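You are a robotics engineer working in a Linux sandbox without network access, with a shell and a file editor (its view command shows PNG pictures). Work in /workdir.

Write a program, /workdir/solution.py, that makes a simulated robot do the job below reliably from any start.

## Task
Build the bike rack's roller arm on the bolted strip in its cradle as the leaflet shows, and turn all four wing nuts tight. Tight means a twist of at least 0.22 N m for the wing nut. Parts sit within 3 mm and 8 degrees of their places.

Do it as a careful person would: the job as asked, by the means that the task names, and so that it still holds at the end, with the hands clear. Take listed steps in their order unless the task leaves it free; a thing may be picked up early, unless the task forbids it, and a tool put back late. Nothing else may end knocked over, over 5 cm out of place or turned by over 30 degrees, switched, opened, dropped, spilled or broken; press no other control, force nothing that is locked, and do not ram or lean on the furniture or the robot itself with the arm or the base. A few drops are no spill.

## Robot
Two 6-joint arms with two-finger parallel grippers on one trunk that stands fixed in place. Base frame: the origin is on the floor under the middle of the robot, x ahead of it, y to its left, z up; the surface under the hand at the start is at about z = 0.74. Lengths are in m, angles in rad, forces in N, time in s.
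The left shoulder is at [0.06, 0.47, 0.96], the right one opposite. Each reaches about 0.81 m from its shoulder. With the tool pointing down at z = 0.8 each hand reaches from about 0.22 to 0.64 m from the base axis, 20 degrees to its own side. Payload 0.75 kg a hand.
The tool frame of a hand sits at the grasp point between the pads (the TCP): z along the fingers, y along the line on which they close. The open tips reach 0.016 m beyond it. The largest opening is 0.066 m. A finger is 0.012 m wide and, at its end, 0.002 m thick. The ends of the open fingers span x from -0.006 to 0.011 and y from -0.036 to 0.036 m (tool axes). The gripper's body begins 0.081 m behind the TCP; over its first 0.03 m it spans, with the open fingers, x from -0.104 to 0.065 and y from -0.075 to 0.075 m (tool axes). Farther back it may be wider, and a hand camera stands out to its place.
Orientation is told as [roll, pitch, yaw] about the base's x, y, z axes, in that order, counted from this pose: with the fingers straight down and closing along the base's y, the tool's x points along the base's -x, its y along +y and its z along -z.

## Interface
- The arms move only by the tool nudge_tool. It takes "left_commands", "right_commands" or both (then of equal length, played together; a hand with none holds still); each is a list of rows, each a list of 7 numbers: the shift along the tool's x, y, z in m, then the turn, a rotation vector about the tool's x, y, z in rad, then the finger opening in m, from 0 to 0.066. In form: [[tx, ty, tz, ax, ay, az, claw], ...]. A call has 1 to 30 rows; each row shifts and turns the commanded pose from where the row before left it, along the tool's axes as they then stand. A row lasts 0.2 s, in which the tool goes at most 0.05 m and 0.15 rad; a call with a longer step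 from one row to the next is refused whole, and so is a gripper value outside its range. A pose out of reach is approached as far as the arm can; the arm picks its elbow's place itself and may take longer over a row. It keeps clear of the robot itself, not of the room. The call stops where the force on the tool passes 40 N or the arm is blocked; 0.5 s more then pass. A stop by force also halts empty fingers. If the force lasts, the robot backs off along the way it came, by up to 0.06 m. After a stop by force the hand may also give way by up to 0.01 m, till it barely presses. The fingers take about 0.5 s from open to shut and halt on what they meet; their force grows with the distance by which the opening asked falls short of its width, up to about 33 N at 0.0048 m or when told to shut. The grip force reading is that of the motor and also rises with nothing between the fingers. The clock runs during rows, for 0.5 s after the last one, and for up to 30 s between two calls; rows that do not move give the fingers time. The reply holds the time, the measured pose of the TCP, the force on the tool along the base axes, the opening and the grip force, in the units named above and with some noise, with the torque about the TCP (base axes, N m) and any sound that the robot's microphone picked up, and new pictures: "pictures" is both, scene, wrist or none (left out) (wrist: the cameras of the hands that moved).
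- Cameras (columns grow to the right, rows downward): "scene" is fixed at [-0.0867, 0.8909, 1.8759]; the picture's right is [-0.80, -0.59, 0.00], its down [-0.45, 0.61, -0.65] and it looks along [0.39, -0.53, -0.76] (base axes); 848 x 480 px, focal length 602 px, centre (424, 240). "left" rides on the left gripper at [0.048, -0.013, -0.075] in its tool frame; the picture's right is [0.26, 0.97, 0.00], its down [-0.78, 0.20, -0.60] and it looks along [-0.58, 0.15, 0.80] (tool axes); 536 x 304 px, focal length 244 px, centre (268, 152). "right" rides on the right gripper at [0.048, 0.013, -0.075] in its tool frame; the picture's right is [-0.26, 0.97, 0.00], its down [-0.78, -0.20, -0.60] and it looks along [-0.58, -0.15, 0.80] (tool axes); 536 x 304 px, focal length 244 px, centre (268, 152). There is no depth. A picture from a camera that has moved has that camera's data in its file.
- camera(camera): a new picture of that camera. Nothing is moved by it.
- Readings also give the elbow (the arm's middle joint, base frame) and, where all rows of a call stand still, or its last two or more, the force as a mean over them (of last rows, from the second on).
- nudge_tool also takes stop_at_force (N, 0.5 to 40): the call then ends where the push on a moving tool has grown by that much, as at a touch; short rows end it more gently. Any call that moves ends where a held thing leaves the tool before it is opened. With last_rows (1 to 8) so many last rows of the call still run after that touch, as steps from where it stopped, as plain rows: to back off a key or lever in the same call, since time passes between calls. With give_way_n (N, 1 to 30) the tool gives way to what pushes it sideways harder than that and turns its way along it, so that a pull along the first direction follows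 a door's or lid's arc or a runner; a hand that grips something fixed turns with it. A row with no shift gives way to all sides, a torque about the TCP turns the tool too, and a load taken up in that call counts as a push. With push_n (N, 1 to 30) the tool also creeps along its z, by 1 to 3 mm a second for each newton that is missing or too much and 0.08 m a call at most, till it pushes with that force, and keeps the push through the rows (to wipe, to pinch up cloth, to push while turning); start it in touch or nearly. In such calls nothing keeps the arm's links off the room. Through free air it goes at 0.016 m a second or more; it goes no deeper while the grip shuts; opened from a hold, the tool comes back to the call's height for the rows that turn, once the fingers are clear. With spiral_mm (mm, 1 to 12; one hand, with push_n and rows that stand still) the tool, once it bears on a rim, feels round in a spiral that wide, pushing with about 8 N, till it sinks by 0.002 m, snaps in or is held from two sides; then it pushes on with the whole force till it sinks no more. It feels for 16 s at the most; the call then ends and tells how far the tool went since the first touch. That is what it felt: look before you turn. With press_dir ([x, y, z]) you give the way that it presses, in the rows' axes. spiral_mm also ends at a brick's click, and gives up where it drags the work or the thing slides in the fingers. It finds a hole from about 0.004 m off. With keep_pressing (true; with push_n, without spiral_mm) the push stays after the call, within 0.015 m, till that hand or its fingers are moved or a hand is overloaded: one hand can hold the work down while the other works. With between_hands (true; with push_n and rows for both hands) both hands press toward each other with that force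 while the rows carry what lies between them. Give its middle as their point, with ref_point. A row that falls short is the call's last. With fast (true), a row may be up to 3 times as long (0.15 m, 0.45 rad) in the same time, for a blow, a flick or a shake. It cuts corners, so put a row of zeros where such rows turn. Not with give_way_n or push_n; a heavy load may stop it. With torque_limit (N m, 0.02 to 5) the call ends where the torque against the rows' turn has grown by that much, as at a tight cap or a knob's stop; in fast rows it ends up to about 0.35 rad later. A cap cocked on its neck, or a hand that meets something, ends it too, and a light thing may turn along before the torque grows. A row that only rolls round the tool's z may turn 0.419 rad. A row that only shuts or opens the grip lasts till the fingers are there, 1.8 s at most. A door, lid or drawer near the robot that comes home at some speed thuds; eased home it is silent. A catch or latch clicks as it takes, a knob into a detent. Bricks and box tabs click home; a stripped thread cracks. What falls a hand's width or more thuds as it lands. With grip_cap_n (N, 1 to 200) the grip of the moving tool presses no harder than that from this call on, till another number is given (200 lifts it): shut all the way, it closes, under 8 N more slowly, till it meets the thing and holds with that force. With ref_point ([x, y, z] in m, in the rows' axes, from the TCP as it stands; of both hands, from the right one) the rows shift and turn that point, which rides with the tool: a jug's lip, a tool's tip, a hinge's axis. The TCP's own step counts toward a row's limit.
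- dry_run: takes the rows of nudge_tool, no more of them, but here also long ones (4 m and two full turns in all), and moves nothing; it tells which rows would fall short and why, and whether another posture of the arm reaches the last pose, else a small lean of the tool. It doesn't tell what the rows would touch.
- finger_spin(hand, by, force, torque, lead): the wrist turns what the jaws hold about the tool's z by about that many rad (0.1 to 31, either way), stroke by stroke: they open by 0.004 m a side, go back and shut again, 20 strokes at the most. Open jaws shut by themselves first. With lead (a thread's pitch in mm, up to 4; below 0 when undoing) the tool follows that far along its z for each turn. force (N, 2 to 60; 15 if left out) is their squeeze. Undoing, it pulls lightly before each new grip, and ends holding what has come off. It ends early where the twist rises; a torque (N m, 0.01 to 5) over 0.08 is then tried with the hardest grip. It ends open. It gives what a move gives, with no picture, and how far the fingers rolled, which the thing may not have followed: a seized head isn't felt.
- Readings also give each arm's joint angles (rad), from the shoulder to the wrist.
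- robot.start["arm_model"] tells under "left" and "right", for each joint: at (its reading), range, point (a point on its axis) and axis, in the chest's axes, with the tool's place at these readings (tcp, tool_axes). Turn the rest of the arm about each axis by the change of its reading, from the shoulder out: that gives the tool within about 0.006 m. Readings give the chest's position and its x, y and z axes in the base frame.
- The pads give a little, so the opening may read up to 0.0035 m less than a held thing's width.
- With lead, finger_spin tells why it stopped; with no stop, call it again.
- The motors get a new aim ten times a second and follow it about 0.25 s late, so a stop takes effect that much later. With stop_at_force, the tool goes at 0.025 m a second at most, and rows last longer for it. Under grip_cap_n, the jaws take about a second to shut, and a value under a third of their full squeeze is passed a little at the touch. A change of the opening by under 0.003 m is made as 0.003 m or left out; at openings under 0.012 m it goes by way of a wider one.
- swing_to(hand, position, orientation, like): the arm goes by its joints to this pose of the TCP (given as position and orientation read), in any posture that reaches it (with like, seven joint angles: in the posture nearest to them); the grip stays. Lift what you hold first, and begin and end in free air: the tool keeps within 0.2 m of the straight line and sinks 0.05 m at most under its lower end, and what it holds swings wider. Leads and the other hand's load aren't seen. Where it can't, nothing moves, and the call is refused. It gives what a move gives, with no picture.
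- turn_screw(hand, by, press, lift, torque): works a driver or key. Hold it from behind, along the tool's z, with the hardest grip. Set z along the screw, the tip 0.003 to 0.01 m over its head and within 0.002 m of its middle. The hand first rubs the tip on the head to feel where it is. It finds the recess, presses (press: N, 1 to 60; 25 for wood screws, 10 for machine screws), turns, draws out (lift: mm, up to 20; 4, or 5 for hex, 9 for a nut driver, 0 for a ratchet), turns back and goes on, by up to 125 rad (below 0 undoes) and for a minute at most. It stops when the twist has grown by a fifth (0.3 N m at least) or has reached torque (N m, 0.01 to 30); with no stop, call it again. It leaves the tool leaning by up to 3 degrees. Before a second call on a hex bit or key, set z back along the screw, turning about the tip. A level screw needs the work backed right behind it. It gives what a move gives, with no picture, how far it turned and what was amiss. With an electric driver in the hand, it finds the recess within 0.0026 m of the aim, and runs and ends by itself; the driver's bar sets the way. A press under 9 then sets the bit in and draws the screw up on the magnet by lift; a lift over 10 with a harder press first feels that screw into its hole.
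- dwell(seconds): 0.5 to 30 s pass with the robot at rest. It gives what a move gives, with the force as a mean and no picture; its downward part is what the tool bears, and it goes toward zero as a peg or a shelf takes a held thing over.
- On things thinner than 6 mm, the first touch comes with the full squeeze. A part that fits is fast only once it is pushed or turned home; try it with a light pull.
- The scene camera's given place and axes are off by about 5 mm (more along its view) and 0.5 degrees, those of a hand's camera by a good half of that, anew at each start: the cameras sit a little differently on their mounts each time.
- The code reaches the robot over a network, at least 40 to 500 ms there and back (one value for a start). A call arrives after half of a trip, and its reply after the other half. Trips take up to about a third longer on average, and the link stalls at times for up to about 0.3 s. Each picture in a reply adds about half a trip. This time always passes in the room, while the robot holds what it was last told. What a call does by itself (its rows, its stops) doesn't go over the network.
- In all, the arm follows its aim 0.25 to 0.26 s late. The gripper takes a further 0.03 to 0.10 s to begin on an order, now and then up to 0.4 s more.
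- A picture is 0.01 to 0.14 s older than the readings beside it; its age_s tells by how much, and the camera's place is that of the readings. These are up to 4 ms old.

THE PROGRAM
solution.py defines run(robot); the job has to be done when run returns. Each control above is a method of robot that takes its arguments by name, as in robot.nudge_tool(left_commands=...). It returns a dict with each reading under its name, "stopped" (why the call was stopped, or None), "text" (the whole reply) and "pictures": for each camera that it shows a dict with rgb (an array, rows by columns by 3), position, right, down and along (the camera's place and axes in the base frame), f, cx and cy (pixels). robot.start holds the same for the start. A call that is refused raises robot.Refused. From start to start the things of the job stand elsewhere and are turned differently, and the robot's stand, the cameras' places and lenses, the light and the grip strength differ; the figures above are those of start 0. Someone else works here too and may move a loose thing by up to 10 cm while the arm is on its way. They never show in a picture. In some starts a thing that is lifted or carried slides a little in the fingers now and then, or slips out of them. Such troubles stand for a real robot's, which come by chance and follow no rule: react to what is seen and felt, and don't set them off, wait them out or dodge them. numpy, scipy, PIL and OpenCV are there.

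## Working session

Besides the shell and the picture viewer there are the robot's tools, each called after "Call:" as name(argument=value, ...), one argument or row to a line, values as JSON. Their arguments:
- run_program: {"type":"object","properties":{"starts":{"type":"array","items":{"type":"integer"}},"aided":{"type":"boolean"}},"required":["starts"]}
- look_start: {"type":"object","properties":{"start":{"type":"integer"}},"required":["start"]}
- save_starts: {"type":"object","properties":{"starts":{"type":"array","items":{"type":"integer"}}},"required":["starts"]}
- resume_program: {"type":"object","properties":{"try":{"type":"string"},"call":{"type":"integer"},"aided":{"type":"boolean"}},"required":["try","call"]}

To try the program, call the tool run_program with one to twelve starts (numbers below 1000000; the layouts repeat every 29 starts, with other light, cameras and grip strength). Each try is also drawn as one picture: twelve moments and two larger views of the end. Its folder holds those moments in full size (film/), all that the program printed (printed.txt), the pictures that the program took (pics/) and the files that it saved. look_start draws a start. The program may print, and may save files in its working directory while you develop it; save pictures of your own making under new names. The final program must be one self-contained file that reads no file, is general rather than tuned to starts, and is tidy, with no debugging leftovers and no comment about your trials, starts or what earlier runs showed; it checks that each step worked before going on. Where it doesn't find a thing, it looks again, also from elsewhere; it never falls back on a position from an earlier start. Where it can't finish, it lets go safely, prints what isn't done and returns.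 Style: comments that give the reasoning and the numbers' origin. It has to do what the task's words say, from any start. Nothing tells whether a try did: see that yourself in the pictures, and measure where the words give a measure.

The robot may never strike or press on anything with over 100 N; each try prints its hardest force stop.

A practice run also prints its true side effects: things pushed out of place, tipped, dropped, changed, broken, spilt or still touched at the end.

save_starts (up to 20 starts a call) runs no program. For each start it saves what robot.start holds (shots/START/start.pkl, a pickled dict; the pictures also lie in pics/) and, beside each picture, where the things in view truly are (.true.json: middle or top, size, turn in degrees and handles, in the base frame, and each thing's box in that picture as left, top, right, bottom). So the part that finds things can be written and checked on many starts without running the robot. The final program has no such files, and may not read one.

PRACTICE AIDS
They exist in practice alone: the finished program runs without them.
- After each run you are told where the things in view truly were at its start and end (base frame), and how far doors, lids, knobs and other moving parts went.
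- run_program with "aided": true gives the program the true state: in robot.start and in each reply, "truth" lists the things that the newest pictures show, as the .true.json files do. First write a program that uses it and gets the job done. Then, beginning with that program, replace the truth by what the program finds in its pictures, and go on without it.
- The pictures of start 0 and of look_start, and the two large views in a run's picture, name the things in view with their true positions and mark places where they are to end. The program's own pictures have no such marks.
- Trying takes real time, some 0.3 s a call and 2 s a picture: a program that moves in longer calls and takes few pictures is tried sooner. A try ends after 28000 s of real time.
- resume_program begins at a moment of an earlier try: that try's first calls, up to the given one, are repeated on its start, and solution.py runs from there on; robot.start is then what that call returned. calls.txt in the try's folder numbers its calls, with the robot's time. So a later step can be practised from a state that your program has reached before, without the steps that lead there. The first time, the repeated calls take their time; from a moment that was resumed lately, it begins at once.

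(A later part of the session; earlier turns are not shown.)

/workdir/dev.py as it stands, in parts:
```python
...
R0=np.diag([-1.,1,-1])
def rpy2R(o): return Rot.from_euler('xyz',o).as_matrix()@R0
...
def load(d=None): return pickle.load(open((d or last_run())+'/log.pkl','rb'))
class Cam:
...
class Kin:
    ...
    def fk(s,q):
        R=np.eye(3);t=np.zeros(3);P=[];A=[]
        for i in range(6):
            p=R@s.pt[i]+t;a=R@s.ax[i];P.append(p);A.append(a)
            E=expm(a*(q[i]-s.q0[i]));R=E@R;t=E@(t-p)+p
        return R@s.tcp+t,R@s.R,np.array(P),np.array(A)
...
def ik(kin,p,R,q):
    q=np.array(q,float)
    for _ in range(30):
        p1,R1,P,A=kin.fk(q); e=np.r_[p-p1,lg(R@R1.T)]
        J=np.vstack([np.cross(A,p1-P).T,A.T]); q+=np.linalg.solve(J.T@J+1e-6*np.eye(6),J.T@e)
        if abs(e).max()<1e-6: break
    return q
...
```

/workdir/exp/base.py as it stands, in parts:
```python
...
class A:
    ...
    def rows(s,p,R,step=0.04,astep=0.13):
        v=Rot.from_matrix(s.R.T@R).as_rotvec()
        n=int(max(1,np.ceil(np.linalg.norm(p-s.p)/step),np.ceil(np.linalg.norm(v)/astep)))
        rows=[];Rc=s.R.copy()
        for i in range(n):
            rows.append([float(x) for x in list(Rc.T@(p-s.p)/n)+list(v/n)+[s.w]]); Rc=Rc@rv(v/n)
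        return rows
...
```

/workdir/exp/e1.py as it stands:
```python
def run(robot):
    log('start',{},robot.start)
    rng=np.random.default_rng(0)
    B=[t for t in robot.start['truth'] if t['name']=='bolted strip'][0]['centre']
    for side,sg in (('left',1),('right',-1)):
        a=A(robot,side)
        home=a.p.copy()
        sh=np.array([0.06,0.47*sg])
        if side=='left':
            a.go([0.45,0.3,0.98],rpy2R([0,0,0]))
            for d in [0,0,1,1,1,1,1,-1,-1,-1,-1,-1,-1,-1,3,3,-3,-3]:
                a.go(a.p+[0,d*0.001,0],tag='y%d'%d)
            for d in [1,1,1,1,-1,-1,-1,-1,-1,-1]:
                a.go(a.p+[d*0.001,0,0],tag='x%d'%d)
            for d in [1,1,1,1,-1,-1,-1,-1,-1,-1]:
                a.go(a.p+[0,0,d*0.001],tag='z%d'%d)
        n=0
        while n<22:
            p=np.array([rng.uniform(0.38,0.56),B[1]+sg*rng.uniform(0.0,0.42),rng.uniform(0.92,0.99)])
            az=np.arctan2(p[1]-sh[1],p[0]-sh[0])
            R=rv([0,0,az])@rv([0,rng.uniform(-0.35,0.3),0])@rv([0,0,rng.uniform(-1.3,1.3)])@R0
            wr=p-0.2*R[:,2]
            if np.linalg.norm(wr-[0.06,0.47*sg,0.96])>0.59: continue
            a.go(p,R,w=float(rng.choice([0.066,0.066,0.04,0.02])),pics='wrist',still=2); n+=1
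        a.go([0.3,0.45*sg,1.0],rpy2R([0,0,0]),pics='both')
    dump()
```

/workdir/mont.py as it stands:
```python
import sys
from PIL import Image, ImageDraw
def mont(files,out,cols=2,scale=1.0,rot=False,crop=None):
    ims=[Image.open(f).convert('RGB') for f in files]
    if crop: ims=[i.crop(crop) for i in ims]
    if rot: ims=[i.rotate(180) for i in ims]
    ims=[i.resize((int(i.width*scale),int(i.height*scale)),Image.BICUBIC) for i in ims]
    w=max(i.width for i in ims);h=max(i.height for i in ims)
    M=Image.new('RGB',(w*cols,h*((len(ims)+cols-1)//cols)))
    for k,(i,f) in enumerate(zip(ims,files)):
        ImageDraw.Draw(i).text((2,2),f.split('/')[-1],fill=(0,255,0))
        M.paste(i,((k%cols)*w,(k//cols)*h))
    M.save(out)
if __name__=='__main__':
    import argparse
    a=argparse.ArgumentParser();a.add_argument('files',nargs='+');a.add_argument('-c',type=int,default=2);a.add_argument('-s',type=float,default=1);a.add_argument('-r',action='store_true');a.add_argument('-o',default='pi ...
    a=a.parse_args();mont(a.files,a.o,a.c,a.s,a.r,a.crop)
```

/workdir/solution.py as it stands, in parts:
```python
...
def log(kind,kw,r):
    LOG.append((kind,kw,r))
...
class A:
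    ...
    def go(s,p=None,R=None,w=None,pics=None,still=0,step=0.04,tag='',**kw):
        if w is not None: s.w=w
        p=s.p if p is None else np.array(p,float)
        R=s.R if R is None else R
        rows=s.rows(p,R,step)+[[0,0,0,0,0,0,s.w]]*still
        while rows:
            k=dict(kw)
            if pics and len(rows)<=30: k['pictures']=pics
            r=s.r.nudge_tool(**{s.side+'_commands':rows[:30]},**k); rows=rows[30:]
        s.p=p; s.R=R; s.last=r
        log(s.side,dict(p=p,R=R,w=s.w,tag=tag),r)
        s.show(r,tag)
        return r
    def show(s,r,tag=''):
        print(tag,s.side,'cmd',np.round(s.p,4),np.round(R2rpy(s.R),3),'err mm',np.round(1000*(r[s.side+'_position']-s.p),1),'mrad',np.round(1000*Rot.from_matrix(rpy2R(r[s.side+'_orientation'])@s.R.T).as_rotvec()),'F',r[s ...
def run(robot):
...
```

View /workdir/pics/v.png

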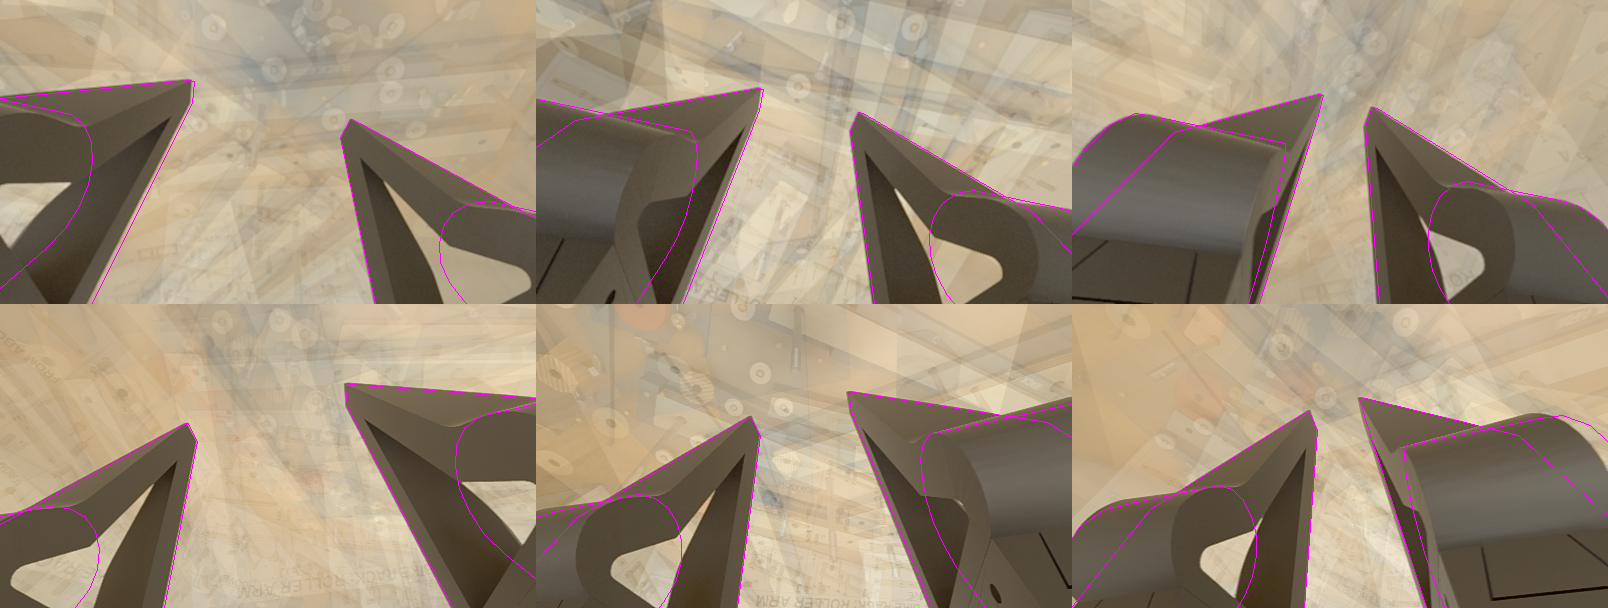

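```bash
cd /workdir; cat > t4.py <<'EOF'
from dev import *
L=load('runs/005_start3'); start=L[0][2]
for side in('left','right'):
    kin=Kin(start,side); rows=[]
    # replay the rows from a start command with zero orientation
    p0=np.array(start[side+'_position']);Ra=rpy2R(start[side+'_orientation']);E=R0@Ra.T
    for k,kw,r in L:
        if k!=side: continue
        q=np.array(r[side+'_joint angles'])[kin.J]
        p,R,P,A=kin.fk(q)
        qr=ik(kin,np.array(r[side+'_position']),rpy2R(r[side+'_orientation']),q)
        qc=ik(kin,p0+E@(kw['p']-p0),E@kw['R'],q)
        J=np.vstack([np.cross(A,p-P).T,A.T]); tau=J.T@np.r_[r[side+'_force'],r[side+'_wrist_torque']]
        gm=(np.cross(p-0.12*R[:,2]-P,[0,0,-1.])*A).sum(1)
        rows.append((qr-qc,tau,gm,kw['tag']==''))
    d,t,g,big_=[np.array(x) for x in zip(*rows)]
    for j in range(6):
        X=np.c_[t[:,j],g[:,j],np.ones(len(t))]; c=np.linalg.lstsq(X,d[:,j],rcond=None)[0]
        print(side,j,'mrad/Nm, sag, const',(c*1000).round(1),'rms',(1000*np.std(X@c-d[:,j])).round(2),'sd d',(1000*d[:,j].std()).round(1),'tau',np.sort(t[big_,j]).round(2)[[0,2,4,7,11,-8,-5,-3,-1]])
EOF
python3 t4.py
```

```text
left 0 mrad/Nm, sag, const [3.8 0.  0.1] rms 2.59 sd d 2.8 tau [-0.56 -0.3  -0.25 -0.14 -0.02  0.2   0.24  0.38  0.47]
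left 1 mrad/Nm, sag, const [ -1.1 -37.2  22.9] rms 8.07 sd d 8.3 tau [-0.17  0.14  0.24  0.29  0.37  0.92  1.07  1.4   1.79]
left 2 mrad/Nm, sag, const [  2.   62.4 -24.9] rms 4.79 sd d 6.6 tau [-3.1  -2.76 -2.56 -2.34  1.56  2.48  3.15  3.31  3.65]
left 3 mrad/Nm, sag, const [     3.2 -11136.3     -5.5] rms 2.19 sd d 4.0 tau [-0.26 -0.16 -0.14 -0.05  0.01  0.1   0.14  0.16  0.23]
left 4 mrad/Nm, sag, const [-0.  41.8 14.5] rms 3.95 sd d 4.0 tau [-2.36 -2.15 -1.73 -1.48  0.51  1.71  2.21  2.46  2.76]
left 5 mrad/Nm, sag, const [    37.6 -23610.5     -4.1] rms 4.26 sd d 4.4 tau [-0.07 -0.04 -0.01 -0.    0.01  0.03  0.04  0.04  0.05]
right 0 mrad/Nm, sag, const [3.6 0.  0.2] rms 2.95 sd d 3.0 tau [-0.38 -0.21 -0.14 -0.14 -0.05  0.03  0.08  0.3   0.4 ]
right 1 mrad/Nm, sag, const [  4.2 -71.9  44. ] rms 11.0 sd d 11.7 tau [-0.92 -0.56 -0.17  0.22  0.44  0.8   1.07  1.61  1.77]
right 2 mrad/Nm, sag, const [  1.1  84.  -35.6] rms 9.22 sd d 9.8 tau [-3.34 -2.89 -2.73 -1.93 -0.02  2.88  3.12  3.3   3.54]
right 3 mrad/Nm, sag, const [   13.3 -6855.4    -0.3] rms 2.2 sd d 3.4 tau [-0.17 -0.13 -0.05  0.01  0.02  0.06  0.09  0.11  0.27]
right 4 mrad/Nm, sag, const [  0.5 111.8  17.8] rms 5.86 sd d 6.1 tau [-2.62 -2.22 -1.86 -1.23  0.25  1.57  2.27  2.47  3.02]
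right 5 mrad/Nm, sag, const [     55.  -449174.5      -5.3] rms 3.86 sd d 4.2 tau [-0.04 -0.04 -0.02  0.    0.02  0.02  0.04  0.06  0.09]
```

```bash
cd /workdir; python3 - <<'EOF'
s=open('t4.py').read()
s=s.replace("tau=J.T@np.r_[r[side+'_force'],r[side+'_wrist_torque']]","tau=np.cross(A,P[4]-P)@r[side+'_force']; tau[3:]=A[3:]@r[side+'_wrist_torque']")
s=s.replace("gm=(np.cross(p-0.12*R[:,2]-P,[0,0,-1.])*A).sum(1)","gm=(np.cross(p-0.12*R[:,2]-P,[0,0,-1.])*A).sum(1);gm[[0,3,5]]=0")
open('t4.py','w').write(s+"""
    if side=='left':
        for i in list(range(0,38,2))+list(range(39,50)): print((d[i]*1000).round(0),t[i].round(2))
""")
EOF
python3 t4.py
```

```text
left 0 mrad/Nm, sag, const [3.8 0.  0.2] rms 2.6 sd d 2.8 tau [-0.56 -0.24 -0.21 -0.15 -0.    0.18  0.21  0.3   0.4 ]
left 1 mrad/Nm, sag, const [ 7.  33.8 -8.6] rms 3.08 sd d 8.3 tau [-1.43 -1.4  -1.29 -1.09 -0.79  1.69  1.96  2.52  2.63]
left 2 mrad/Nm, sag, const [  6.1 100.2 -36.1] rms 4.35 sd d 6.6 tau [-1.03 -0.86 -0.74 -0.6   0.55  0.72  1.04  1.07  1.11]
left 3 mrad/Nm, sag, const [41.8  0.   3.8] rms 3.13 sd d 4.0 tau [-0.12 -0.07 -0.05 -0.04  0.01  0.07  0.09  0.09  0.1 ]
left 4 mrad/Nm, sag, const [13.6  8.8 14. ] rms 3.18 sd d 4.0 tau [-0.25 -0.23 -0.23 -0.19 -0.09  0.22  0.23  0.23  0.25]
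left 5 mrad/Nm, sag, const [36.9  0.  -4.1] rms 4.27 sd d 4.4 tau [-0.07 -0.04 -0.01 -0.    0.01  0.03  0.04  0.04  0.05]
[ 2. -3.  1. -2. 18.  5.] [-0.15 -0.79  1.02 -0.12  0.23  0.  ]
[ 2. -1. -3.  0. 19.  2.] [-0.08 -1.43  0.65 -0.11  0.24  0.  ]
[ 6.  2. -7. -2. 17.  2.] [ 0.1  -0.84 -0.1  -0.09  0.23  0.01]
[  5.   5. -11.  -2.  17.   1.] [-0.25  0.01 -0.29 -0.09  0.12 -0.01]
[  3.   4. -10.  -2.  18.  -1.] [-0.26 -0.31 -0.73 -0.11  0.19 -0.03]
[-1.  2. -6. -2. 16. -3.] [ 0.05 -0.27  0.19 -0.08  0.09 -0.03]
[-3. -1. -2.  0. 13. -7.] [-0.1  -1.13  1.06 -0.07 -0.05 -0.04]
[-2. -2. -1.  0. 14. -6.] [-0.41 -0.49  0.78 -0.05 -0.01 -0.01]
[  2.   6. -12.   0.  17.  -2.] [ 0.01  0.1  -0.19 -0.06 -0.08 -0.01]
[-3. -2.  0.  0. 12. -7.] [-0.4  -0.91  0.8  -0.05 -0.07 -0.02]
[-1. -2.  0. -0. 12. -5.] [ 0.17 -0.92  1.08 -0.03 -0.18 -0.01]
[ 1. -2.  1. -0. 10. -3.] [-0.17 -1.05  0.96 -0.05 -0.19 -0.  ]
[-1.  4. -8. -0. 13. -5.] [ 0.01 -0.11 -0.01 -0.05  0.01 -0.02]
[ -3.  11. -13.   1.  15.  -7.] [-0.31  0.43 -0.88 -0.05  0.12 -0.01]
[ -2.  17. -17.   2.  19.  -4.] [-0.22  1.31 -0.64 -0.03  0.16 -0.01]
[-1. 18. -9.  1. 12. -5.] [-0.25  1.33  0.33 -0.05 -0.09 -0.03]
[ 0. 18. -4.  1. 10. -4.] [-0.27  1.05  0.74 -0.01 -0.22  0.01]
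[ 0. 17. -9.  1. 17. -4.] [-0.13  1.36 -0.29 -0.03  0.19 -0.02]
[  0.  15. -14.   0.  19.  -4.] [ 0.38  0.84 -0.39 -0.01  0.21 -0.01]
[ 1.  1.  2.  8. 17. -4.] [ 0.4  -1.36  0.57  0.09  0.23  0.03]
[-1.  5. -8.  9. 11. -6.] [ 0.07 -1.42  0.72 -0.03 -0.25  0.02]
[ 0. 15. -7.  5. 14. -5.] [ 0.21  1.69 -0.86 -0.    0.21  0.01]
[ 1. -5.  9.  6. 13. -3.] [-0.01 -1.43  0.68  0.08  0.19  0.05]
[-0.  9.  4.  3.  5. -7.] [-0.24  0.64  1.07 -0.05 -0.24 -0.04]
[-2.  3. -2.  8. 12. -2.] [ 0.24 -0.14  0.5   0.07 -0.13  0.04]
[ -3.  -2.  -0.   4.  13. -10.] [-0.08 -1.08  1.04 -0.01 -0.09  0.01]
[ -3.  22. -11.   8.  15.  -5.] [ 0.1   2.52 -0.65  0.01  0.13  0.02]
[-5. 18. -7.  6. 15. -7.] [-0.11  1.85 -0.77 -0.05  0.23 -0.  ]
[ 5. -2.  5.  5. 14. -4.] [ 0.21 -1.4   0.68  0.08  0.23  0.01]
[-0. 18. -9. 10. 12. -4.] [-0.45  1.71 -1.03  0.06  0.22  0.04]
right 0 mrad/Nm, sag, const [3.6 0.  0.2] rms 2.96 sd d 3.0 tau [-0.38 -0.23 -0.12 -0.09 -0.04  0.01  0.06  0.26  0.41]
right 1 mrad/Nm, sag, const [ 6.7 15.9  3.7] rms 5.48 sd d 11.7 tau [-1.53 -1.41 -1.38 -1.03 -0.57  1.76  2.05  2.23  3.06]
right 2 mrad/Nm, sag, const [  2.3  94.  -38.5] rms 9.45 sd d 9.8 tau [-0.98 -0.76 -0.6  -0.5   0.5   0.77  0.86  0.95  1.38]
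right 3 mrad/Nm, sag, const [27.5  0.   3.2] rms 2.57 sd d 3.4 tau [-0.12 -0.11 -0.07 -0.    0.06  0.09  0.1   0.11  0.14]
right 4 mrad/Nm, sag, const [ -0.3 112.   17.9] rms 5.93 sd d 6.1 tau [-0.25 -0.22 -0.21 -0.2  -0.16  0.12  0.18  0.21  0.21]
right 5 mrad/Nm, sag, const [36.2  0.  -5.3] rms 4.02 sd d 4.2 tau [-0.04 -0.04 -0.02  0.    0.02  0.02  0.04  0.06  0.09]
```

```bash
cd /workdir; cat > t6.py <<'EOF'
from dev import *
o=[]
for s in range(29):
    d=pickle.load(open(f'shots/{s}/start.pkl','rb'))
    for side in('left','right'):
        m=d['arm_model'][side];P=np.array(m['point']);t=np.array(m['tcp']);R=np.array(m['tool_axes']).T;q=m['at']
        k=Cam(d['pictures'][side]);Rr=rpy2R(d[side+'_orientation'])
        up=P[3]-P[1]
        sg=1 if side=='left' else -1
        o.append(np.r_[d['chest position'],P[1]*[1,sg,1],np.linalg.norm(up),np.arccos(up[2]/np.linalg.norm(up))*np.sign(up[0])-q[1],np.linalg.norm(P[5]-P[3]),R.T@(t-P[5]),k.f,Rr.T@(k.p-d[side+'_position'])*[1,sg,1],np.array(d[side+'_position'])*[1,sg,1],d[side+'_orientation'],d['pictures']['scene']['f']])
o=np.array(o);print(o.mean(0));print(o.std(0));print(o.min(0));print(o.max(0))
EOF
python3 t6.py
```

```text
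[ -0.       0.0001   0.96     0.06     0.47     0.       0.3059   0.196    0.3      0.0001  -0.       0.1997 243.9      0.0482  -0.0127  -0.0749   0.3293   0.157
   1.0405  -0.0013   0.0101   0.0012 568.5103]
[ 0.0001  0.0001  0.0001  0.      0.      0.      0.      0.0001  0.      0.      0.      0.      0.      0.0004  0.0004  0.001   0.0338  0.1031  0.032   0.0117  0.0019
  0.0035 72.4649]
[ -0.0002  -0.0001   0.9597   0.06     0.47     0.       0.3058   0.1958   0.2999  -0.      -0.0001   0.1997 243.9      0.0473  -0.0136  -0.0764   0.2665  -0.0189
   0.9806  -0.016    0.007   -0.005  434.8   ]
[  0.0002   0.0003   0.9602   0.06     0.47     0.       0.3059   0.1961   0.3001   0.0002   0.0001   0.1998 243.9      0.0488  -0.0117  -0.0737   0.4027   0.4342
   1.104    0.016    0.014    0.007  659.4   ]
```

```bash
cd /workdir; df -h . | tail -1; cat > src/01_base.py <<'EOF'
"""Builds the bike rack's roller arm on the bolted strip and tightens its four wing nuts."""
import cv2
import numpy as np
from scipy.optimize import least_squares, minimize
from scipy.spatial.transform import Rotation

UP = np.array([0.0, 0.0, 1.0])
TOOL_DOWN = np.diag([-1.0, 1.0, -1.0])      # the tool's axes at zero roll, pitch and yaw
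OPEN = 0.066


class Trouble(Exception):
    """A step did not work; the text says what was seen or felt."""


# ---------------------------------------------------------------- geometry

def norm(v):
    return np.linalg.norm(v, axis=-1)


def unit(v):
    v = np.asarray(v, float)
    return v / (norm(v)[..., None] + 1e-12)


def dot(a, b):
    return (np.asarray(a) * b).sum(-1)


def angle_between(a, b):
    return np.arccos(np.clip(dot(unit(a), unit(b)), -1, 1))


def wrap(angle, period=2 * np.pi):
    return (angle + period / 2) % period - period / 2


def heading(angle):
    """The level unit vector(s) at this angle from the base's x."""
    angle = np.asarray(angle, float)
    return np.stack([np.cos(angle), np.sin(angle), 0 * angle], -1)


def turn(vector):
    """Rotation matrices from rotation vectors."""
    vector = np.array(vector, float)
    return Rotation.from_rotvec(vector.reshape(-1, 3)).as_matrix().reshape(vector.shape + (3,))


def turn_vector(matrix):
    return Rotation.from_matrix(matrix.reshape(-1, 3, 3)).as_rotvec().reshape(matrix.shape[:-1])


def about(axis, angle):
    """Rotation matrices about the x (0), y (1) or z (2) axis."""
    angle = np.asarray(angle, float)
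    i, j = (axis + 1) % 3, (axis + 2) % 3
    m = np.zeros(angle.shape + (3, 3))
    m[..., axis, axis] = 1
    m[..., i, i] = m[..., j, j] = np.cos(angle)
    m[..., j, i] = np.sin(angle)
    m[..., i, j] = -np.sin(angle)
    return m


def axes(z, y):
    """Right-handed axes with this z, and y as near to the given one as can be."""
    z = unit(z)
    x = unit(np.cross(y, z))
    return np.stack(np.broadcast_arrays(x, np.cross(z, x), z), -1)


def apply(matrix, vector):
    return (matrix @ np.asarray(vector, float)[..., None])[..., 0]


class Pose:
    """A place p and axes R (columns); both may carry leading array dimensions."""

    def __init__(self, p=(0.0, 0.0, 0.0), R=np.eye(3)):
        self.p, self.R = np.array(p, float), np.array(R, float)

    def __matmul__(self, other):
        return Pose(self.p + apply(self.R, other.p), self.R @ other.R)

    def __getitem__(self, index):
        shape = np.broadcast_shapes(self.p.shape[:-1], self.R.shape[:-2])
        return Pose(np.broadcast_to(self.p, shape + (3,))[index], np.broadcast_to(self.R, shape + (3, 3))[index])

    def inv(self):
        back = np.swapaxes(self.R, -1, -2)
        return Pose(-apply(back, self.p), back)

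    def out(self, points):
        """Points given in this pose's axes, told in the parent's."""
        points = np.asarray(points, float)
        return points @ np.swapaxes(self.R, -1, -2) + (self.p[..., None, :] if self.R.ndim > 2 else self.p)

    def into(self, points):
        return (np.asarray(points, float) - self.p) @ self.R

    def shifted(self, shift):
        return Pose(self.p + shift, self.R)

    def turned(self, vector, pivot=None):
        """Turned by a rotation vector of the parent's axes about a point (its own place if none)."""
        pivot = self.p if pivot is None else np.asarray(pivot, float)
        matrix = turn(vector)
        return Pose(pivot + apply(matrix, self.p - pivot), matrix @ self.R)

    def toward(self, other, share):
        share = np.asarray(share, float)[..., None]
        return Pose(self.p + share * (other.p - self.p), turn(share * turn_vector(other.R @ self.R.T)) @ self.R)

    @property
    def z(self):
        return self.R[..., 2]
EOF
cat > src/02_arm.py <<'EOF'


# ---------------------------------------------------------------- the arms

LINK_TO_TOOL = np.array([[0.0, 0, 1], [0, 1, 0], [-1, 0, 0]])
# Joints: azimuth, shoulder, elbow, forearm roll, wrist pitch, spin. Plans keep inside these limits:
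# the arm model's ranges less a margin, the elbow short of straight, the wrist off its singular pose.
JOINT_LOW = np.array([-2.0, -1.1, 0.52, -2.2, 0.25, -2.85])
JOINT_HIGH = np.array([2.0, 1.17, 2.85, 2.2, 2.1, 2.85])
# A joint stands still until its motor's torque passes its friction. FRICTION (N m) is a little less
# than that torque as the readings show it; GIVE (rad per N m) is the lag of the joint behind its aim.
FRICTION = np.array([0.2, 1.4, 0.85, 0.08, 0.19, 0.035])
GIVE = np.array([0.006, 0.007, 0.007, 0.025, 0.014, 0.035])
# What the motors' readings don't show, with its expected size: joint offsets (6), sag of shoulder,
# elbow, forearm roll and wrist per metre of lever (4), the shoulder's place (3), and the camera's
# turn (3) and shift (3) on its mount.
ERROR_SIZE = np.array([0.03, 0.03, 0.03, 0.07, 0.07, 0.08, 0.02, 0.02, 0.08, 0.08,
                       0.002, 0.002, 0.005, 0.006, 0.006, 0.006, 0.0025, 0.0025, 0.0025])


class Arm:
    """One arm: its kinematics, its latest readings, and moves to true (calibrated) tool poses."""

    def __init__(self, robot, side):
        self.robot, self.side = robot, side
        self.sign = 1 if side == "left" else -1
        model = robot.start["arm_model"][side]
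        point = np.array(model["point"])
        self.shoulder = point[1] + robot.start["chest position"]
        upper = point[3] - point[1]
        self.upper, self.fore = norm(upper), norm(point[5] - point[3])
        self.hand = norm(model["tcp"] - point[5])
        self.bend = np.arctan2(np.copysign(norm(upper[:2]), upper[0]), upper[2]) - model["at"][1]
        self.error = np.zeros(len(ERROR_SIZE))
        self.opening = OPEN
        self.read(robot.start)
        self.mount = self.reading.inv() @ camera_pose(robot.start["pictures"][side])

    def chain(self, q):
        """The tool's pose, and each joint's axis and a point on it."""
        azimuth, lift, elbow, roll, pitch, spin = np.moveaxis(q, -1, 0)
        base = about(2, azimuth)
        fore = base @ about(1, lift + elbow - np.pi / 2)
        rolled = fore @ about(0, roll)
        hand = rolled @ about(1, pitch)
        mid = self.shoulder + self.upper * (base @ about(1, lift + self.bend))[..., 2]
        wrist = mid + self.fore * fore[..., 0]
        tool = Pose(wrist + self.hand * hand[..., 0], hand @ about(0, spin) @ LINK_TO_TOOL)
        top = 0 * mid + self.shoulder
        return (tool, np.stack([base[..., 2], base[..., 1], base[..., 1], fore[..., 0], rolled[..., 1], hand[..., 0]], -2),
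                np.stack([top, top, mid, wrist, wrist, wrist], -2))

    def forward(self, q):
        return self.chain(q)[0]

    def inverse(self, pose):
        """Joint angles with the elbow up; a pose out of reach gives a straight elbow."""
        w = pose.p - self.hand * pose.z - self.shoulder
        far, azimuth = norm(w), np.arctan2(w[..., 1], w[..., 0])
        fold = np.arccos(np.clip((far ** 2 - self.upper ** 2 - self.fore ** 2) / (2 * self.upper * self.fore), -1, 1))
        lift = (np.arctan2(norm(w[..., :2]), w[..., 2]) - self.bend
                - np.arctan2(self.fore * np.sin(fold), self.upper + self.fore * np.cos(fold)))
        elbow = fold + self.bend
        fore = about(2, azimuth) @ about(1, lift + elbow - np.pi / 2)
        m = np.swapaxes(fore, -1, -2) @ pose.R @ LINK_TO_TOOL.T
        return np.stack([azimuth, lift, elbow, np.arctan2(m[..., 1, 0], -m[..., 2, 0]),
                         np.arccos(np.clip(m[..., 0, 0], -1, 1)), np.arctan2(m[..., 0, 1], m[..., 0, 2])], -1)

    def joint_error(self, q, error):
        tool, axis, point = self.chain(q)
        # The weight of the hand acts about 0.12 m behind the TCP.
        lever = dot(np.cross((tool.p - 0.12 * tool.z)[..., None, :] - point, -UP), axis)
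        sag = lever[..., 1:5] * error[..., 6:10]
        return error[..., :6] + np.pad(sag, [(0, 0)] * (sag.ndim - 1) + [(1, 1)])

    def true_pose(self, q, error=None):
        """Where the tool really is when the motors read q."""
        error = self.error if error is None else error
        return self.forward(q + self.joint_error(q, error)).shifted(error[..., 10:13])

    def true_mount(self, error=None):
        error = self.error if error is None else error
        return Pose(self.mount.p + error[..., 16:19], self.mount.R @ turn(error[..., 13:16]))

    def motors_for(self, pose):
        q = self.inverse(pose.shifted(-self.error[10:13]))
        return q - self.joint_error(q, self.error)

    def room(self, pose):
        """How far (rad) the nearest joint is inside its limits at this pose; below 0: out of reach."""
        q = self.motors_for(pose)
        return np.minimum(q - JOINT_LOW, JOINT_HIGH - q).min(-1)

    def read(self, reply):
        get = lambda name: np.array(reply[f"{self.side}_{name}"], float)
        self.reply = reply
        self.reading = Pose(get("position"), Rotation.from_euler("xyz", get("orientation")).as_matrix() @ TOOL_DOWN)
        self.q = self.inverse(self.reading)
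        self.force, self.torque = get("force"), get("wrist_torque")
        self.width, self.squeeze = float(get("width")), float(get("grasp_force"))
        return reply

    @property
    def pose(self):
        return self.true_pose(self.q)

    def motor_torques(self):
        """The torque left in each motor beyond the weight: the force reading belongs to the three
        joints that carry the wrist, the torque reading to the wrist's own."""
        _, axis, point = self.chain(self.q)
        return np.r_[np.cross(axis[:3], point[3] - point[:3]) @ self.force, axis[3:] @ self.torque]

    def aims(self, path):
        """Aims for a path of motor angles: each joint is led by what its friction takes up."""
        held, lead, last, out = GIVE * self.motor_torques(), np.zeros(6), self.q, []
        for q in path:
            moves = np.abs(q - last) > 0.0007
            lead = np.where(moves, held + np.sign(q - last) * GIVE * FRICTION, lead)
            last = np.where(moves, q, last)
            out.append(q + lead)
        return self.forward(np.array(out))

    def rows_to(self, aims):
        rows, last = [], self.reading
        for k in range(len(aims.p)):
            step = last.inv() @ aims[k]
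            count = int(max(norm(step.p) / 0.048, norm(turn_vector(step.R)) / 0.145)) + 1
            for i in range(count):
                small = Pose().toward(step, i / count).inv() @ Pose().toward(step, (i + 1) / count)
                rows.append([*small.p, *turn_vector(small.R), self.opening])
            last = aims[k]
        return rows

    def still(self, count):
        return [[0.0] * 6 + [self.opening]] * count

    def send(self, rows, **options):
        """Plays rows, 30 to a call, and tells why they stopped (None if they ran to their end)."""
        for k in range(0, len(rows), 30):
            part = [[float(v) for v in row] for row in rows[k:k + 30]]
            self.read(self.robot.nudge_tool(**{self.side + "_commands": part}, **options))
            if self.reply["stopped"]:
                break
        return self.reply["stopped"]

    def line_path(self, goal, step):
        here = self.pose
        count = int(max(norm(goal.p - here.p) / step, norm(turn_vector(goal.R @ here.R.T)) / 0.11)) + 1
        return self.motors_for(here.toward(goal, np.arange(1, count + 1) / count))

    def line(self, goal, step=0.025, rest=0, **options):
        """A straight move of the tool, `step` metres to a row."""
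        return self.send(self.rows_to(self.aims(self.line_path(goal, step))) + self.still(rest), **options)

    def joint_path(self, start, end):
        dense = self.forward(start + np.linspace(0, 1, 11)[:, None] * (end - start))
        span = max(norm(np.diff(dense.p, axis=0)).max() / 0.04,
                   norm(turn_vector(dense.R[1:] @ np.swapaxes(dense.R[:-1], 1, 2))).max() / 0.13)
        count = int(10 * span) + 1
        return start + np.arange(1, count + 1)[:, None] / count * (end - start)

    def swing(self, goal):
        """A move straight in the joints, which never runs into a joint's limit on the way."""
        return self.send(self.rows_to(self.aims(self.joint_path(self.q, self.motors_for(goal)))))

    def settle(self, goal, tolerance=0.0007, tries=7):
        """Creeps up on a pose until the readings agree with it; tells what error is left."""
        for _ in range(tries):
            here = self.pose
            off = max(norm(goal.p - here.p), 0.1 * norm(turn_vector(goal.R @ here.R.T)))
            if off < tolerance:
                break
            self.line(goal, rest=2)
        return off

    def grip(self, opening, **options):
        self.opening = float(np.clip(opening, 0, OPEN))
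        return self.send(self.still(1), **options)


def camera_pose(picture):
    return Pose(picture["position"], axes(picture["along"], picture["down"]))
EOF
cat > exp/log.py <<'EOF'


import pickle, time, traceback
np.set_printoptions(precision=4, suppress=True, linewidth=200)
class Logged:
    def __init__(s, robot):
        s.r = robot; s.start = robot.start; s.Refused = robot.Refused; s.log = [('start', {}, robot.start)]
    def __getattr__(s, name):
        def call(**kw):
            r = getattr(s.r, name)(**kw); s.log.append((name, kw, r)); return r
        return call
    def dump(s): pickle.dump(s.log, open('log.pkl', 'wb'))
def run(robot):
    robot = Logged(robot)
    try: main(robot)
    except Exception: traceback.print_exc(); print(traceback.format_exc())
    finally: robot.dump()
def truth(reply, name): return [t for t in reply.get('truth', []) if t['name'] == name]
EOF
cat > exp/e2.py <<'EOF'
def main(robot):
    out=[]
    for side in ('left','right'):
        a=Arm(robot,side); s=a.sign
        print(a.q, robot.start[side+'_joint angles'])
        for p,lean in (((0.33,0.45*s,0.93),0),((0.52,0.25*s,0.95),0),((0.54,0.09*s,0.95),0.3)):
            az=np.arctan2(p[1]-0.47*s,p[0]-.06)
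            g=Pose(p,about(2,az)@about(1,-lean)@TOOL_DOWN); a.swing(g); print('swing',1000*(a.pose.p-g.p))
            qc=a.q.copy(); rec=[]
            for d in [1]*6+[-1]*8+[1]*8:
                step=d*np.array([.002,.005,.005,.003,.004,.003])
                T=a.forward(qc).inv()@a.forward(qc+step); qc=qc+step
                a.send([[*T.p,*turn_vector(T.R),a.opening]]+a.still(2)); rec.append((qc.copy(),a.q.copy(),a.motor_torques()))
            out.append(rec)
            for k in range(3):
                g=g.shifted([[.02,-.01,0],[0,0,-.02],[-.003,.002,0]][k]); e=[]
                for i in range(4):
                    a.line(g,rest=2); e.append(1000*(a.pose.p-g.p))
                print(np.round(e,1).tolist())
        a.swing(Pose((0.25,0.45*s,1.0),TOOL_DOWN))
    pickle.dump(out,open('fr.pkl','wb'))
    print('.'*3000)
EOF
cat src/01_base.py src/02_arm.py exp/log.py exp/e2.py > solution.py
```

```text
/dev/vda        252G  1.6G   80G   2% /
```

Call:
run_program(
  starts=[3],
)

```text
start 3: the program ran to its end; ended at 267 s after 212 calls; force stops 0; side effects: none; picture: runs/006_start3/film.png
truly, at the start (base frame, m): top strip middle [0.63, 0.063, 0.768], turned -84.0 degrees; rack roller middle [0.6, 0.387, 0.779], turned -90.0 degrees; nylon washer middle [0.46, 0.387, 0.759], turned -90.0 degrees; nylon washer middle [0.46, 0.453, 0.759], turned -90.0 degrees; short spacer middle [0.408, 0.281, 0.754], turned 114.0 degrees; rack roller middle [0.617, -0.316, 0.779], turned -5.0 degrees; nylon washer middle [0.46, -0.327, 0.759], turned -90.0 degrees; nylon washer middle [0.46, -0.393, 0.759], turned -90.0 degrees; short spacer middle [0.53, -0.327, 0.763], turned -90.0 degrees; rope pulley middle [0.558, -0.414, 0.756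], turned 16.0 degrees; long spacer middle [0.668, 0.539, 0.758], turned -28.0 degrees; wing nut middle [0.408, 0.443, 0.757], turned -25.0 degrees; wing nut middle [0.522, 0.467, 0.757], turned -138.0 degrees; wing nut middle [0.65, -0.367, 0.748], turned 8.0 degrees; wing nut middle [0.352, -0.438, 0.748], turned -131.0 degrees; bolted strip middle [0.52, 0.03, 0.823], turned -90.0 degrees
truly, at the end (base frame, m): top strip middle [0.63, 0.063, 0.768], turned -84.0 degrees; rack roller middle [0.6, 0.387, 0.779], turned -90.0 degrees; nylon washer middle [0.46, 0.387, 0.759], turned -90.0 degrees; nylon washer middle [0.46, 0.453, 0.759], turned -90.0 degrees; short spacer middle [0.408, 0.281, 0.754], turned 114.0 degrees; rack roller middle [0.617, -0.316, 0.779], turned -5.0 degrees; nylon washer middle [0.46, -0.327, 0.759], turned -90.0 degrees; nylon washer middle [0.46, -0.393, 0.759], turned -90.0 degrees; short spacer middle [0.53, -0.327, 0.763], turned -90.0 degrees; rope pulley middle [0.558, -0.414, 0.756], turned 16.0 degrees; long spacer middle [0.668, 0.539, 0.758], turned -28.0 degrees; wing nut middle [0.408, 0.443, 0.757], turned -25.0 degrees; wing nut middle [0.522, 0.467, 0.757], turned -138.0 degrees; wing nut middle [0.65, -0.367, 0.748], turned 8.0 degrees; wing nut middle [0.352, -0.438, 0.748], turned -131.0 degrees; left peg board middle [0.495, 0.42, 0.751], turned -90.0 degrees
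................................................................................................................................................................................................................................................................................................................................................................................................................................................................................................................................................................................................................................................................................................................................................................................................................................................................................................................................................................................................................................................................................................................................................................................................................................................................................................................................................................................................................................................................................................................................................................................................................................................................................................................................................................................................................................................................................................................................................................................................................................................................................................................................................................................................................................................................................................................................................................................................................................................................................................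...................................................................................................
```

```bash
cd /workdir; d=$(ls -d runs/* | tail -1); grep -v '^\.\.\.' $d/printed.txt; python3 - <<EOF
from dev import *
for rec in pickle.load(open('$d/fr.pkl','rb')):
    c,q,t=[np.array(x) for x in zip(*rec)]; d=q-c
    print('give',np.array([np.polyfit(t[:,j],d[:,j],1)[0] for j in range(6)]).round(4),'half band',(500*(d[12:14].mean(0)-d[-2:].mean(0))).round(1),'tau-',t[12:14].mean(0).round(2),'tau+',t[-2:].mean(0).round(2))
EOF
```

```text
[-1.0473  0.197   1.2904 -0.0005  1.6672 -1.0453] [1.047, 0.195, 0.0, 1.293, 0.002, 1.665, 1.045]
swing [-1.2 -3.8 -3.5]
[[-1.1, 0.5, -2.6], [-0.1, 0.4, -1.0], [-0.0, -0.5, -0.4], [0.2, -0.5, -0.4]]
[[-0.6, -0.1, -0.1], [1.5, -0.3, -0.6], [-0.1, 0.3, 0.2], [-1.1, 0.2, -1.3]]
[[-0.8, 0.5, 0.9], [-1.4, 0.2, -2.5], [-1.2, -0.5, 0.4], [0.6, -0.6, 0.0]]
swing [ 1.9  2.7 -5.1]
[[0.2, 2.5, -0.3], [-0.3, -0.4, -1.9], [0.0, 0.3, -1.0], [-1.6, 0.6, -5.3]]
[[1.0, -0.6, 2.0], [-0.3, -0.7, -3.6], [-0.2, 1.0, -1.9], [-0.9, 1.5, -5.9]]
[[-0.8, -0.0, -6.4], [-0.6, 0.2, -2.6], [-0.2, 0.6, -3.0], [-0.4, -1.0, -2.7]]
swing [-5.1 -3.6  1.7]
[[0.4, -1.0, -3.2], [1.7, -0.0, -2.9], [-0.4, 2.6, -7.1], [-3.4, -1.0, -7.1]]
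[[-3.1, -2.6, -9.9], [-0.8, 1.4, -4.4], [-0.3, 0.2, -6.1], [-0.5, 0.4, -6.1]]
[[-1.0, -0.0, -6.1], [0.1, 0.7, 3.9], [-0.6, 1.3, -7.7], [-0.2, 0.7, -2.3]]
[0.8956 0.2209 1.3387 0.0024 1.5981 0.8916] [0.895, 0.222, 0.0, 1.339, 0.003, 1.597, 0.892]
swing [-0.2  2.4 -0.2]
[[0.2, -1.6, -2.5], [-0.0, 0.8, 0.5], [-0.1, 0.7, -1.1], [-0.4, -0.1, -0.8]]
[[0.4, -0.1, -1.3], [-0.3, 0.0, 0.3], [-0.3, 0.4, -0.1], [-0.3, 0.0, -1.4]]
[[-0.4, -1.8, -0.9], [-1.5, 0.4, 0.1], [-0.5, 0.6, -0.9], [1.5, -0.2, -0.2]]
swing [-0.8 -1.8 -5.2]
[[-0.7, 0.4, -1.0], [-0.2, 0.3, -0.4], [0.2, 0.3, -0.4], [-0.3, -0.5, -1.9]]
[[-0.7, -0.8, -1.2], [0.0, -1.5, -1.3], [0.7, -0.7, -0.2], [0.3, -0.4, -3.7]]
[[-0.4, -1.5, -4.6], [-0.3, -0.3, -3.3], [-0.4, 0.3, -0.6], [-0.3, 0.7, -0.4]]
swing [-2.4  1.8 -4.2]
[[0.6, -0.2, 0.4], [-0.8, 0.1, -1.9], [0.2, -0.5, -5.5], [-0.8, -0.2, -4.9]]
[[-2.3, 0.5, -8.3], [0.4, -0.9, 1.2], [-0.1, -1.1, -2.8], [0.0, -0.0, -1.6]]
[[0.5, -0.9, -8.3], [-0.9, 0.1, -2.5], [-0.6, 0.7, -6.3], [-1.9, 0.4, -6.3]]
give [0.0043 0.0101 0.0051 0.0198 0.0162 0.0228] half band [ 0.7  8.1  3.7  1.8  4.4 -1. ] tau- [0.1  1.1  0.83 0.04 0.11 0.02] tau+ [-0.01 -0.47 -0.58 -0.05 -0.19 -0.02]
give [0.0057 0.0081 0.0052 0.0114 0.0084 0.0192] half band [ 1.9 14.1  3.7  1.3  0.6  2.9] tau- [ 0.04  2.58  0.7  -0.01  0.08 -0.  ] tau+ [ 0.11 -1.23 -0.02 -0.1  -0.04  0.01]
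give [0.0034 0.0063 0.0013 0.0159 0.0002 0.0589] half band [ 2.1 14.4  1.2  2.2  2.1  4.3] tau- [0.34 2.69 0.56 0.07 0.02 0.02] tau+ [ 0.04 -1.24 -0.46  0.03 -0.05 -0.02]
give [0.0032 0.0082 0.0083 0.0198 0.0184 0.0535] half band [ 0.3  7.7  5.7  3.8  4.2 -1.3] tau- [0.24 1.2  0.71 0.06 0.19 0.  ] tau+ [-0.25 -0.48 -0.57 -0.08 -0.13 -0.04]
give [0.0009 0.0081 0.0041 0.0184 0.0078 0.0882] half band [ 2.6 12.3  5.9  3.   1.5  4.4] tau- [0.22 2.45 0.93 0.09 0.05 0.01] tau+ [ 0.04 -1.09 -0.83  0.    0.08 -0.  ]
give [ 0.001   0.0078  0.0007  0.0037 -0.0091  0.086 ] half band [ 4.  16.2  1.2  0.7  2.7  4.1] tau- [ 0.35  2.75  1.01  0.04 -0.07  0.02] tau+ [ 0.07 -1.15 -0.76 -0.09 -0.03 -0.02]
```

```bash
cd /workdir; d=$(ls -d runs/* | tail -1); python3 - <<EOF
from dev import *
F=pickle.load(open('$d/fr.pkl','rb'))
for rec in (F[1],F[5]):
    c,q,t=[np.array(x) for x in zip(*rec)]; print(q[0])
    for i in range(len(c)): print(((c[i]-c[0])*1000).round().astype(int)[[0,1,2,4]],((q[i]-c[0])*1000).round(1)[[0,1,2,4]],t[i].round(2)[[0,1,2,4]])
EOF
```

```text
[-0.4421  0.5898  1.0923  0.0091  1.4825  0.0041]
[0 0 0 0] [-0.4 -1.7 -3.6 -1.8] [-0.09 -1.25 -0.09 -0.04]
[2 5 5 4] [ 1.   7.3 -2.8 12.4] [-0.41 -1.11  0.83 -0.19]
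[ 4 10 10  8] [ 2.4 10.4 -4.3 14.8] [ 0.09 -0.71 -0.46 -0.01]
[ 6 15 15 12] [ 6.7 14.5  7.  14.4] [ 0.29 -1.53  0.28 -0.22]
[ 8 20 20 16] [ 7.5 22.  11.2 21.7] [ 0.05 -0.6   0.55 -0.14]
[10 25 25 20] [ 7.2 26.7  8.8 25.3] [-0.09 -1.27 -0.05 -0.15]
[ 8 20 20 16] [ 7.4 27.1  9.4 26.2] [-0.04 -0.2   0.54  0.13]
[ 6 15 15 12] [ 7.6 27.7  4.8 21.3] [-0.04 -0.13 -0.05  0.2 ]
[ 4 10 10  8] [ 7.6 27.   2.4 19.5] [0.44 0.45 0.83 0.06]
[2 5 5 4] [ 4.5 26.4 -1.6 13.1] [-0.08  1.56  1.23 -0.02]
[0 0 0 0] [  2.5  26.3 -10.1  12.8] [0.29 2.29 1.18 0.11]
[-2 -5 -5 -4] [  1.1  26.7 -17.    9.3] [0.21 2.34 1.09 0.02]
[ -4 -10 -10  -8] [ -1.9  20.7 -18.1   0.4] [ 0.02  2.59  1.13 -0.06]
[ -6 -15 -15 -12] [ -6.1  19.3 -27.3  -1. ] [0.07 2.56 0.28 0.22]
[ -4 -10 -10  -8] [ -6.2  18.8 -27.7   2. ] [-0.11  2.24  0.66 -0.26]
[-2 -5 -5 -4] [ -6.1  18.2 -27.    1.9] [-0.12  1.31 -0.43 -0.19]
[0 0 0 0] [ -1.1  18.  -21.1   6.1] [ 0.36  0.54 -0.46 -0.16]
[2 5 5 4] [  0.2  17.6 -16.4  13.7] [-0.2   0.21 -0.6  -0.08]
[ 4 10 10  8] [ 0.8 18.7 -9.5 14.7] [-0.15 -0.16 -0.46 -0.19]
[ 6 15 15 12] [ 2.6 18.2  0.5 16.1] [-0.27 -0.82 -0.64 -0.04]
[ 8 20 20 16] [ 5.7 25.9  4.  25.8] [ 0.07 -1.05  0.71 -0.27]
[10 25 25 20] [ 6.8 27.7  5.7 27.3] [ 0.14 -1.41 -0.76  0.19]
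[ 0.6757  0.7844  0.7727 -0.0052  1.2965  0.0049]
[0 0 0 0] [-1.7 -0.7 -3.3 -3. ] [-0.09 -0.56  0.93 -0.18]
[2 5 5 4] [-2.4  2.8 -0.3 -2.5] [-0.07 -1.4   0.16 -0.21]
[ 4 10 10  8] [-2.   8.6 -4.1  8.5] [ 0.02 -1.1  -0.1  -0.2 ]
[ 6 15 15 12] [ 0.  11.2  2.4  7.4] [-0.35 -1.04 -0.39 -0.19]
[ 8 20 20 16] [ 3.  15.9 18.1 14.8] [-0.14 -1.3   0.78 -0.2 ]
[10 25 25 20] [ 3.4 21.9 16.4 18.4] [ 0.65 -1.04 -0.84  0.17]
[ 8 20 20 16] [ 3.7 21.3 13.3 19.1] [ 0.   -1.06  0.8  -0.18]
[ 6 15 15 12] [ 3.1 23.8 11.1  4.1] [ 0.2   0.75 -0.59  0.17]
[ 4 10 10  8] [ 3.2 24.5 -0.2 15.6] [ 0.18  0.79  1.18 -0.18]
[2 5 5 4] [ 2.6 24.1  2.   6.9] [-0.13  1.35  0.62  0.18]
[0 0 0 0] [ 0.2 24.  -1.   3. ] [0.29 1.92 0.83 0.18]
[-2 -5 -5 -4] [ -0.5  23.7 -23.6   5.9] [-0.21  1.72  1.1  -0.16]
[ -4 -10 -10  -8] [ -2.7  19.  -22.7  -3.2] [0.84 2.72 0.72 0.07]
[ -6 -15 -15 -12] [ -1.8  12.  -19.  -11. ] [-0.14  2.78  1.3  -0.21]
[ -4 -10 -10  -8] [ -2.7  12.9 -17.3 -13.6] [ 0.24  2.77 -0.3   0.21]
[-2 -5 -5 -4] [ -3.   13.4 -15.3  -7.1] [-0.06  2.07  0.07 -0.12]
[0 0 0 0] [ -2.8  13.  -14.4   7.4] [ 0.26  0.7   0.97 -0.18]
[2 5 5 4] [-1.9 11.6 -6.8  5.2] [ 0.36 -0.01 -0.53  0.02]
[ 4 10 10  8] [-0.9 13.5 -6.9 14.4] [-0.41 -0.72  0.5  -0.16]
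[ 6 15 15 12] [ 1.  10.5  6.8  6.6] [ 0.2  -1.22 -0.91  0.09]
[ 8 20 20 16] [ 1.6 14.2 12.5 10.1] [-0.09 -0.83 -0.67  0.07]
[10 25 25 20] [ 5.9 22.1 10.8 20.7] [ 0.23 -1.47 -0.84 -0.13]
```

```bash
cd /workdir; python3 - <<'EOF'
s=open('src/02_arm.py').read()
s=s.replace('''# A joint stands still until its motor's torque passes its friction. FRICTION (N m) is a little less
# than that torque as the readings show it; GIVE (rad per N m) is the lag of the joint behind its aim.
FRICTION = np.array([0.2, 1.4, 0.85, 0.08, 0.19, 0.035])
GIVE = np.array([0.006, 0.007, 0.007, 0.025, 0.014, 0.035])
''','''# A joint stands still until its motor's torque passes its friction. FRICTION (N m) is a little less
# than that torque as the readings show it; the shoulder's grows with the wrist's reach (N m per m,
# sinking and rising). GIVE (rad per N m) is the lag of a joint behind its aim.
FRICTION = np.array([0.2, 0.0, 0.7, 0.06, 0.15, 0.025])
SHOULDER_FRICTION = (2.0, 4.3)
GIVE = np.array([0.004, 0.007, 0.004, 0.02, 0.012, 0.035])
''')
s=s.replace('''        held, lead, last, out = GIVE * self.motor_torques(), np.zeros(6), self.q, []
        for q in path:
            moves = np.abs(q - last) > 0.0007
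            lead = np.where(moves, held + np.sign(q - last) * GIVE * FRICTION, lead)
''','''        held, lead, last, out = self.motor_torques(), np.zeros(6), self.q, []
        for q in path:
            way, friction = np.sign(q - last), FRICTION.copy()
            reach = norm(self.chain(q)[2][3, :2] - self.shoulder[:2])
            friction[1] = reach * SHOULDER_FRICTION[int(way[1] < 0)]
            moves = np.abs(q - last) > 0.001
            lead = np.where(moves, way * GIVE * np.maximum(friction + way * held, 0), lead)
''')
open('src/02_arm.py','w').write(s)
EOF
cat > exp/e3.py <<'EOF'
def look_pose(a,T,head,dist,tilt0):
    ray=a.mount.R@unit([0,(70-152)/243.9,1])
    for tilt in np.arange(tilt0,0.9,0.05):
        best=None
        for extra in np.arange(0,0.7,0.05):
            out=heading(np.arctan2(*(T-a.shoulder)[1::-1]))
            R=turn(np.cross(out,UP)*extra)@about(2,head)@about(1,-tilt)@TOOL_DOWN
            P=Pose(T-dist*R@ray-R@a.mount.p,R)
            if a.room(P)>0.02 and P.p[2]>0.925: return P
        break
def main(robot):
    B=truth(robot.start,'bolted strip'); T=truth(robot.start,'top strip')[0]['centre']
    arms=[Arm(robot,s) for s in('left','right')]
    for a in arms: a.swing(Pose((0.25,0.45*a.sign,1.05),TOOL_DOWN))
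    r=robot.camera(camera='scene'); B=B or truth(r,'bolted strip'); xc,yc,_=B[0]['centre']
    for a in arms:
        s=a.sign; a.read(a.robot.log[-2][2])
        for x,y,h,lean in((.3,.22,0,0),(.42,.22,0,0),(.46,.42,0,.2),(.33,.48,-.9,0),(.45,.45,-1.57,0),(.40,.2,1.2,0)):
            a.swing(Pose((x,y*s,1.05),about(2,h*s)@about(1,-lean)@TOOL_DOWN)); a.send(a.still(1),pictures='wrist')
        V=[((xc-.025+dx,yc+s*.39),0,0) for dx in(-.17,-.085,0,.085,.17)]+[((xc+dx,yc+s*dy),-s*1.5,0) for dx,dy in((.05,.48),(-.03,.38),(-.05,.27))]+[((xc+.03,yc+s*.4),s*1.2,0),((xc-.1,yc+s*.36),s*1.0,.2),((xc+.02,yc+s*.22),0,-.15),((xc+.03,yc+s*.16),-s*.8,.1),((xc+.02,yc+s*.03),-s*.4,.2)]
        for t,h,tilt in V:
            P=look_pose(a,np.array([*t,.755]),h,0.29,tilt)
            if P is None: print('skip',a.side,t); continue
            a.swing(P); a.send(a.still(1),pictures='wrist')
        a.swing(Pose((0.25,0.45*a.sign,1.05),TOOL_DOWN))
EOF
cat src/01_base.py src/02_arm.py exp/log.py exp/e3.py > solution.py
```

```text
(no output)
```

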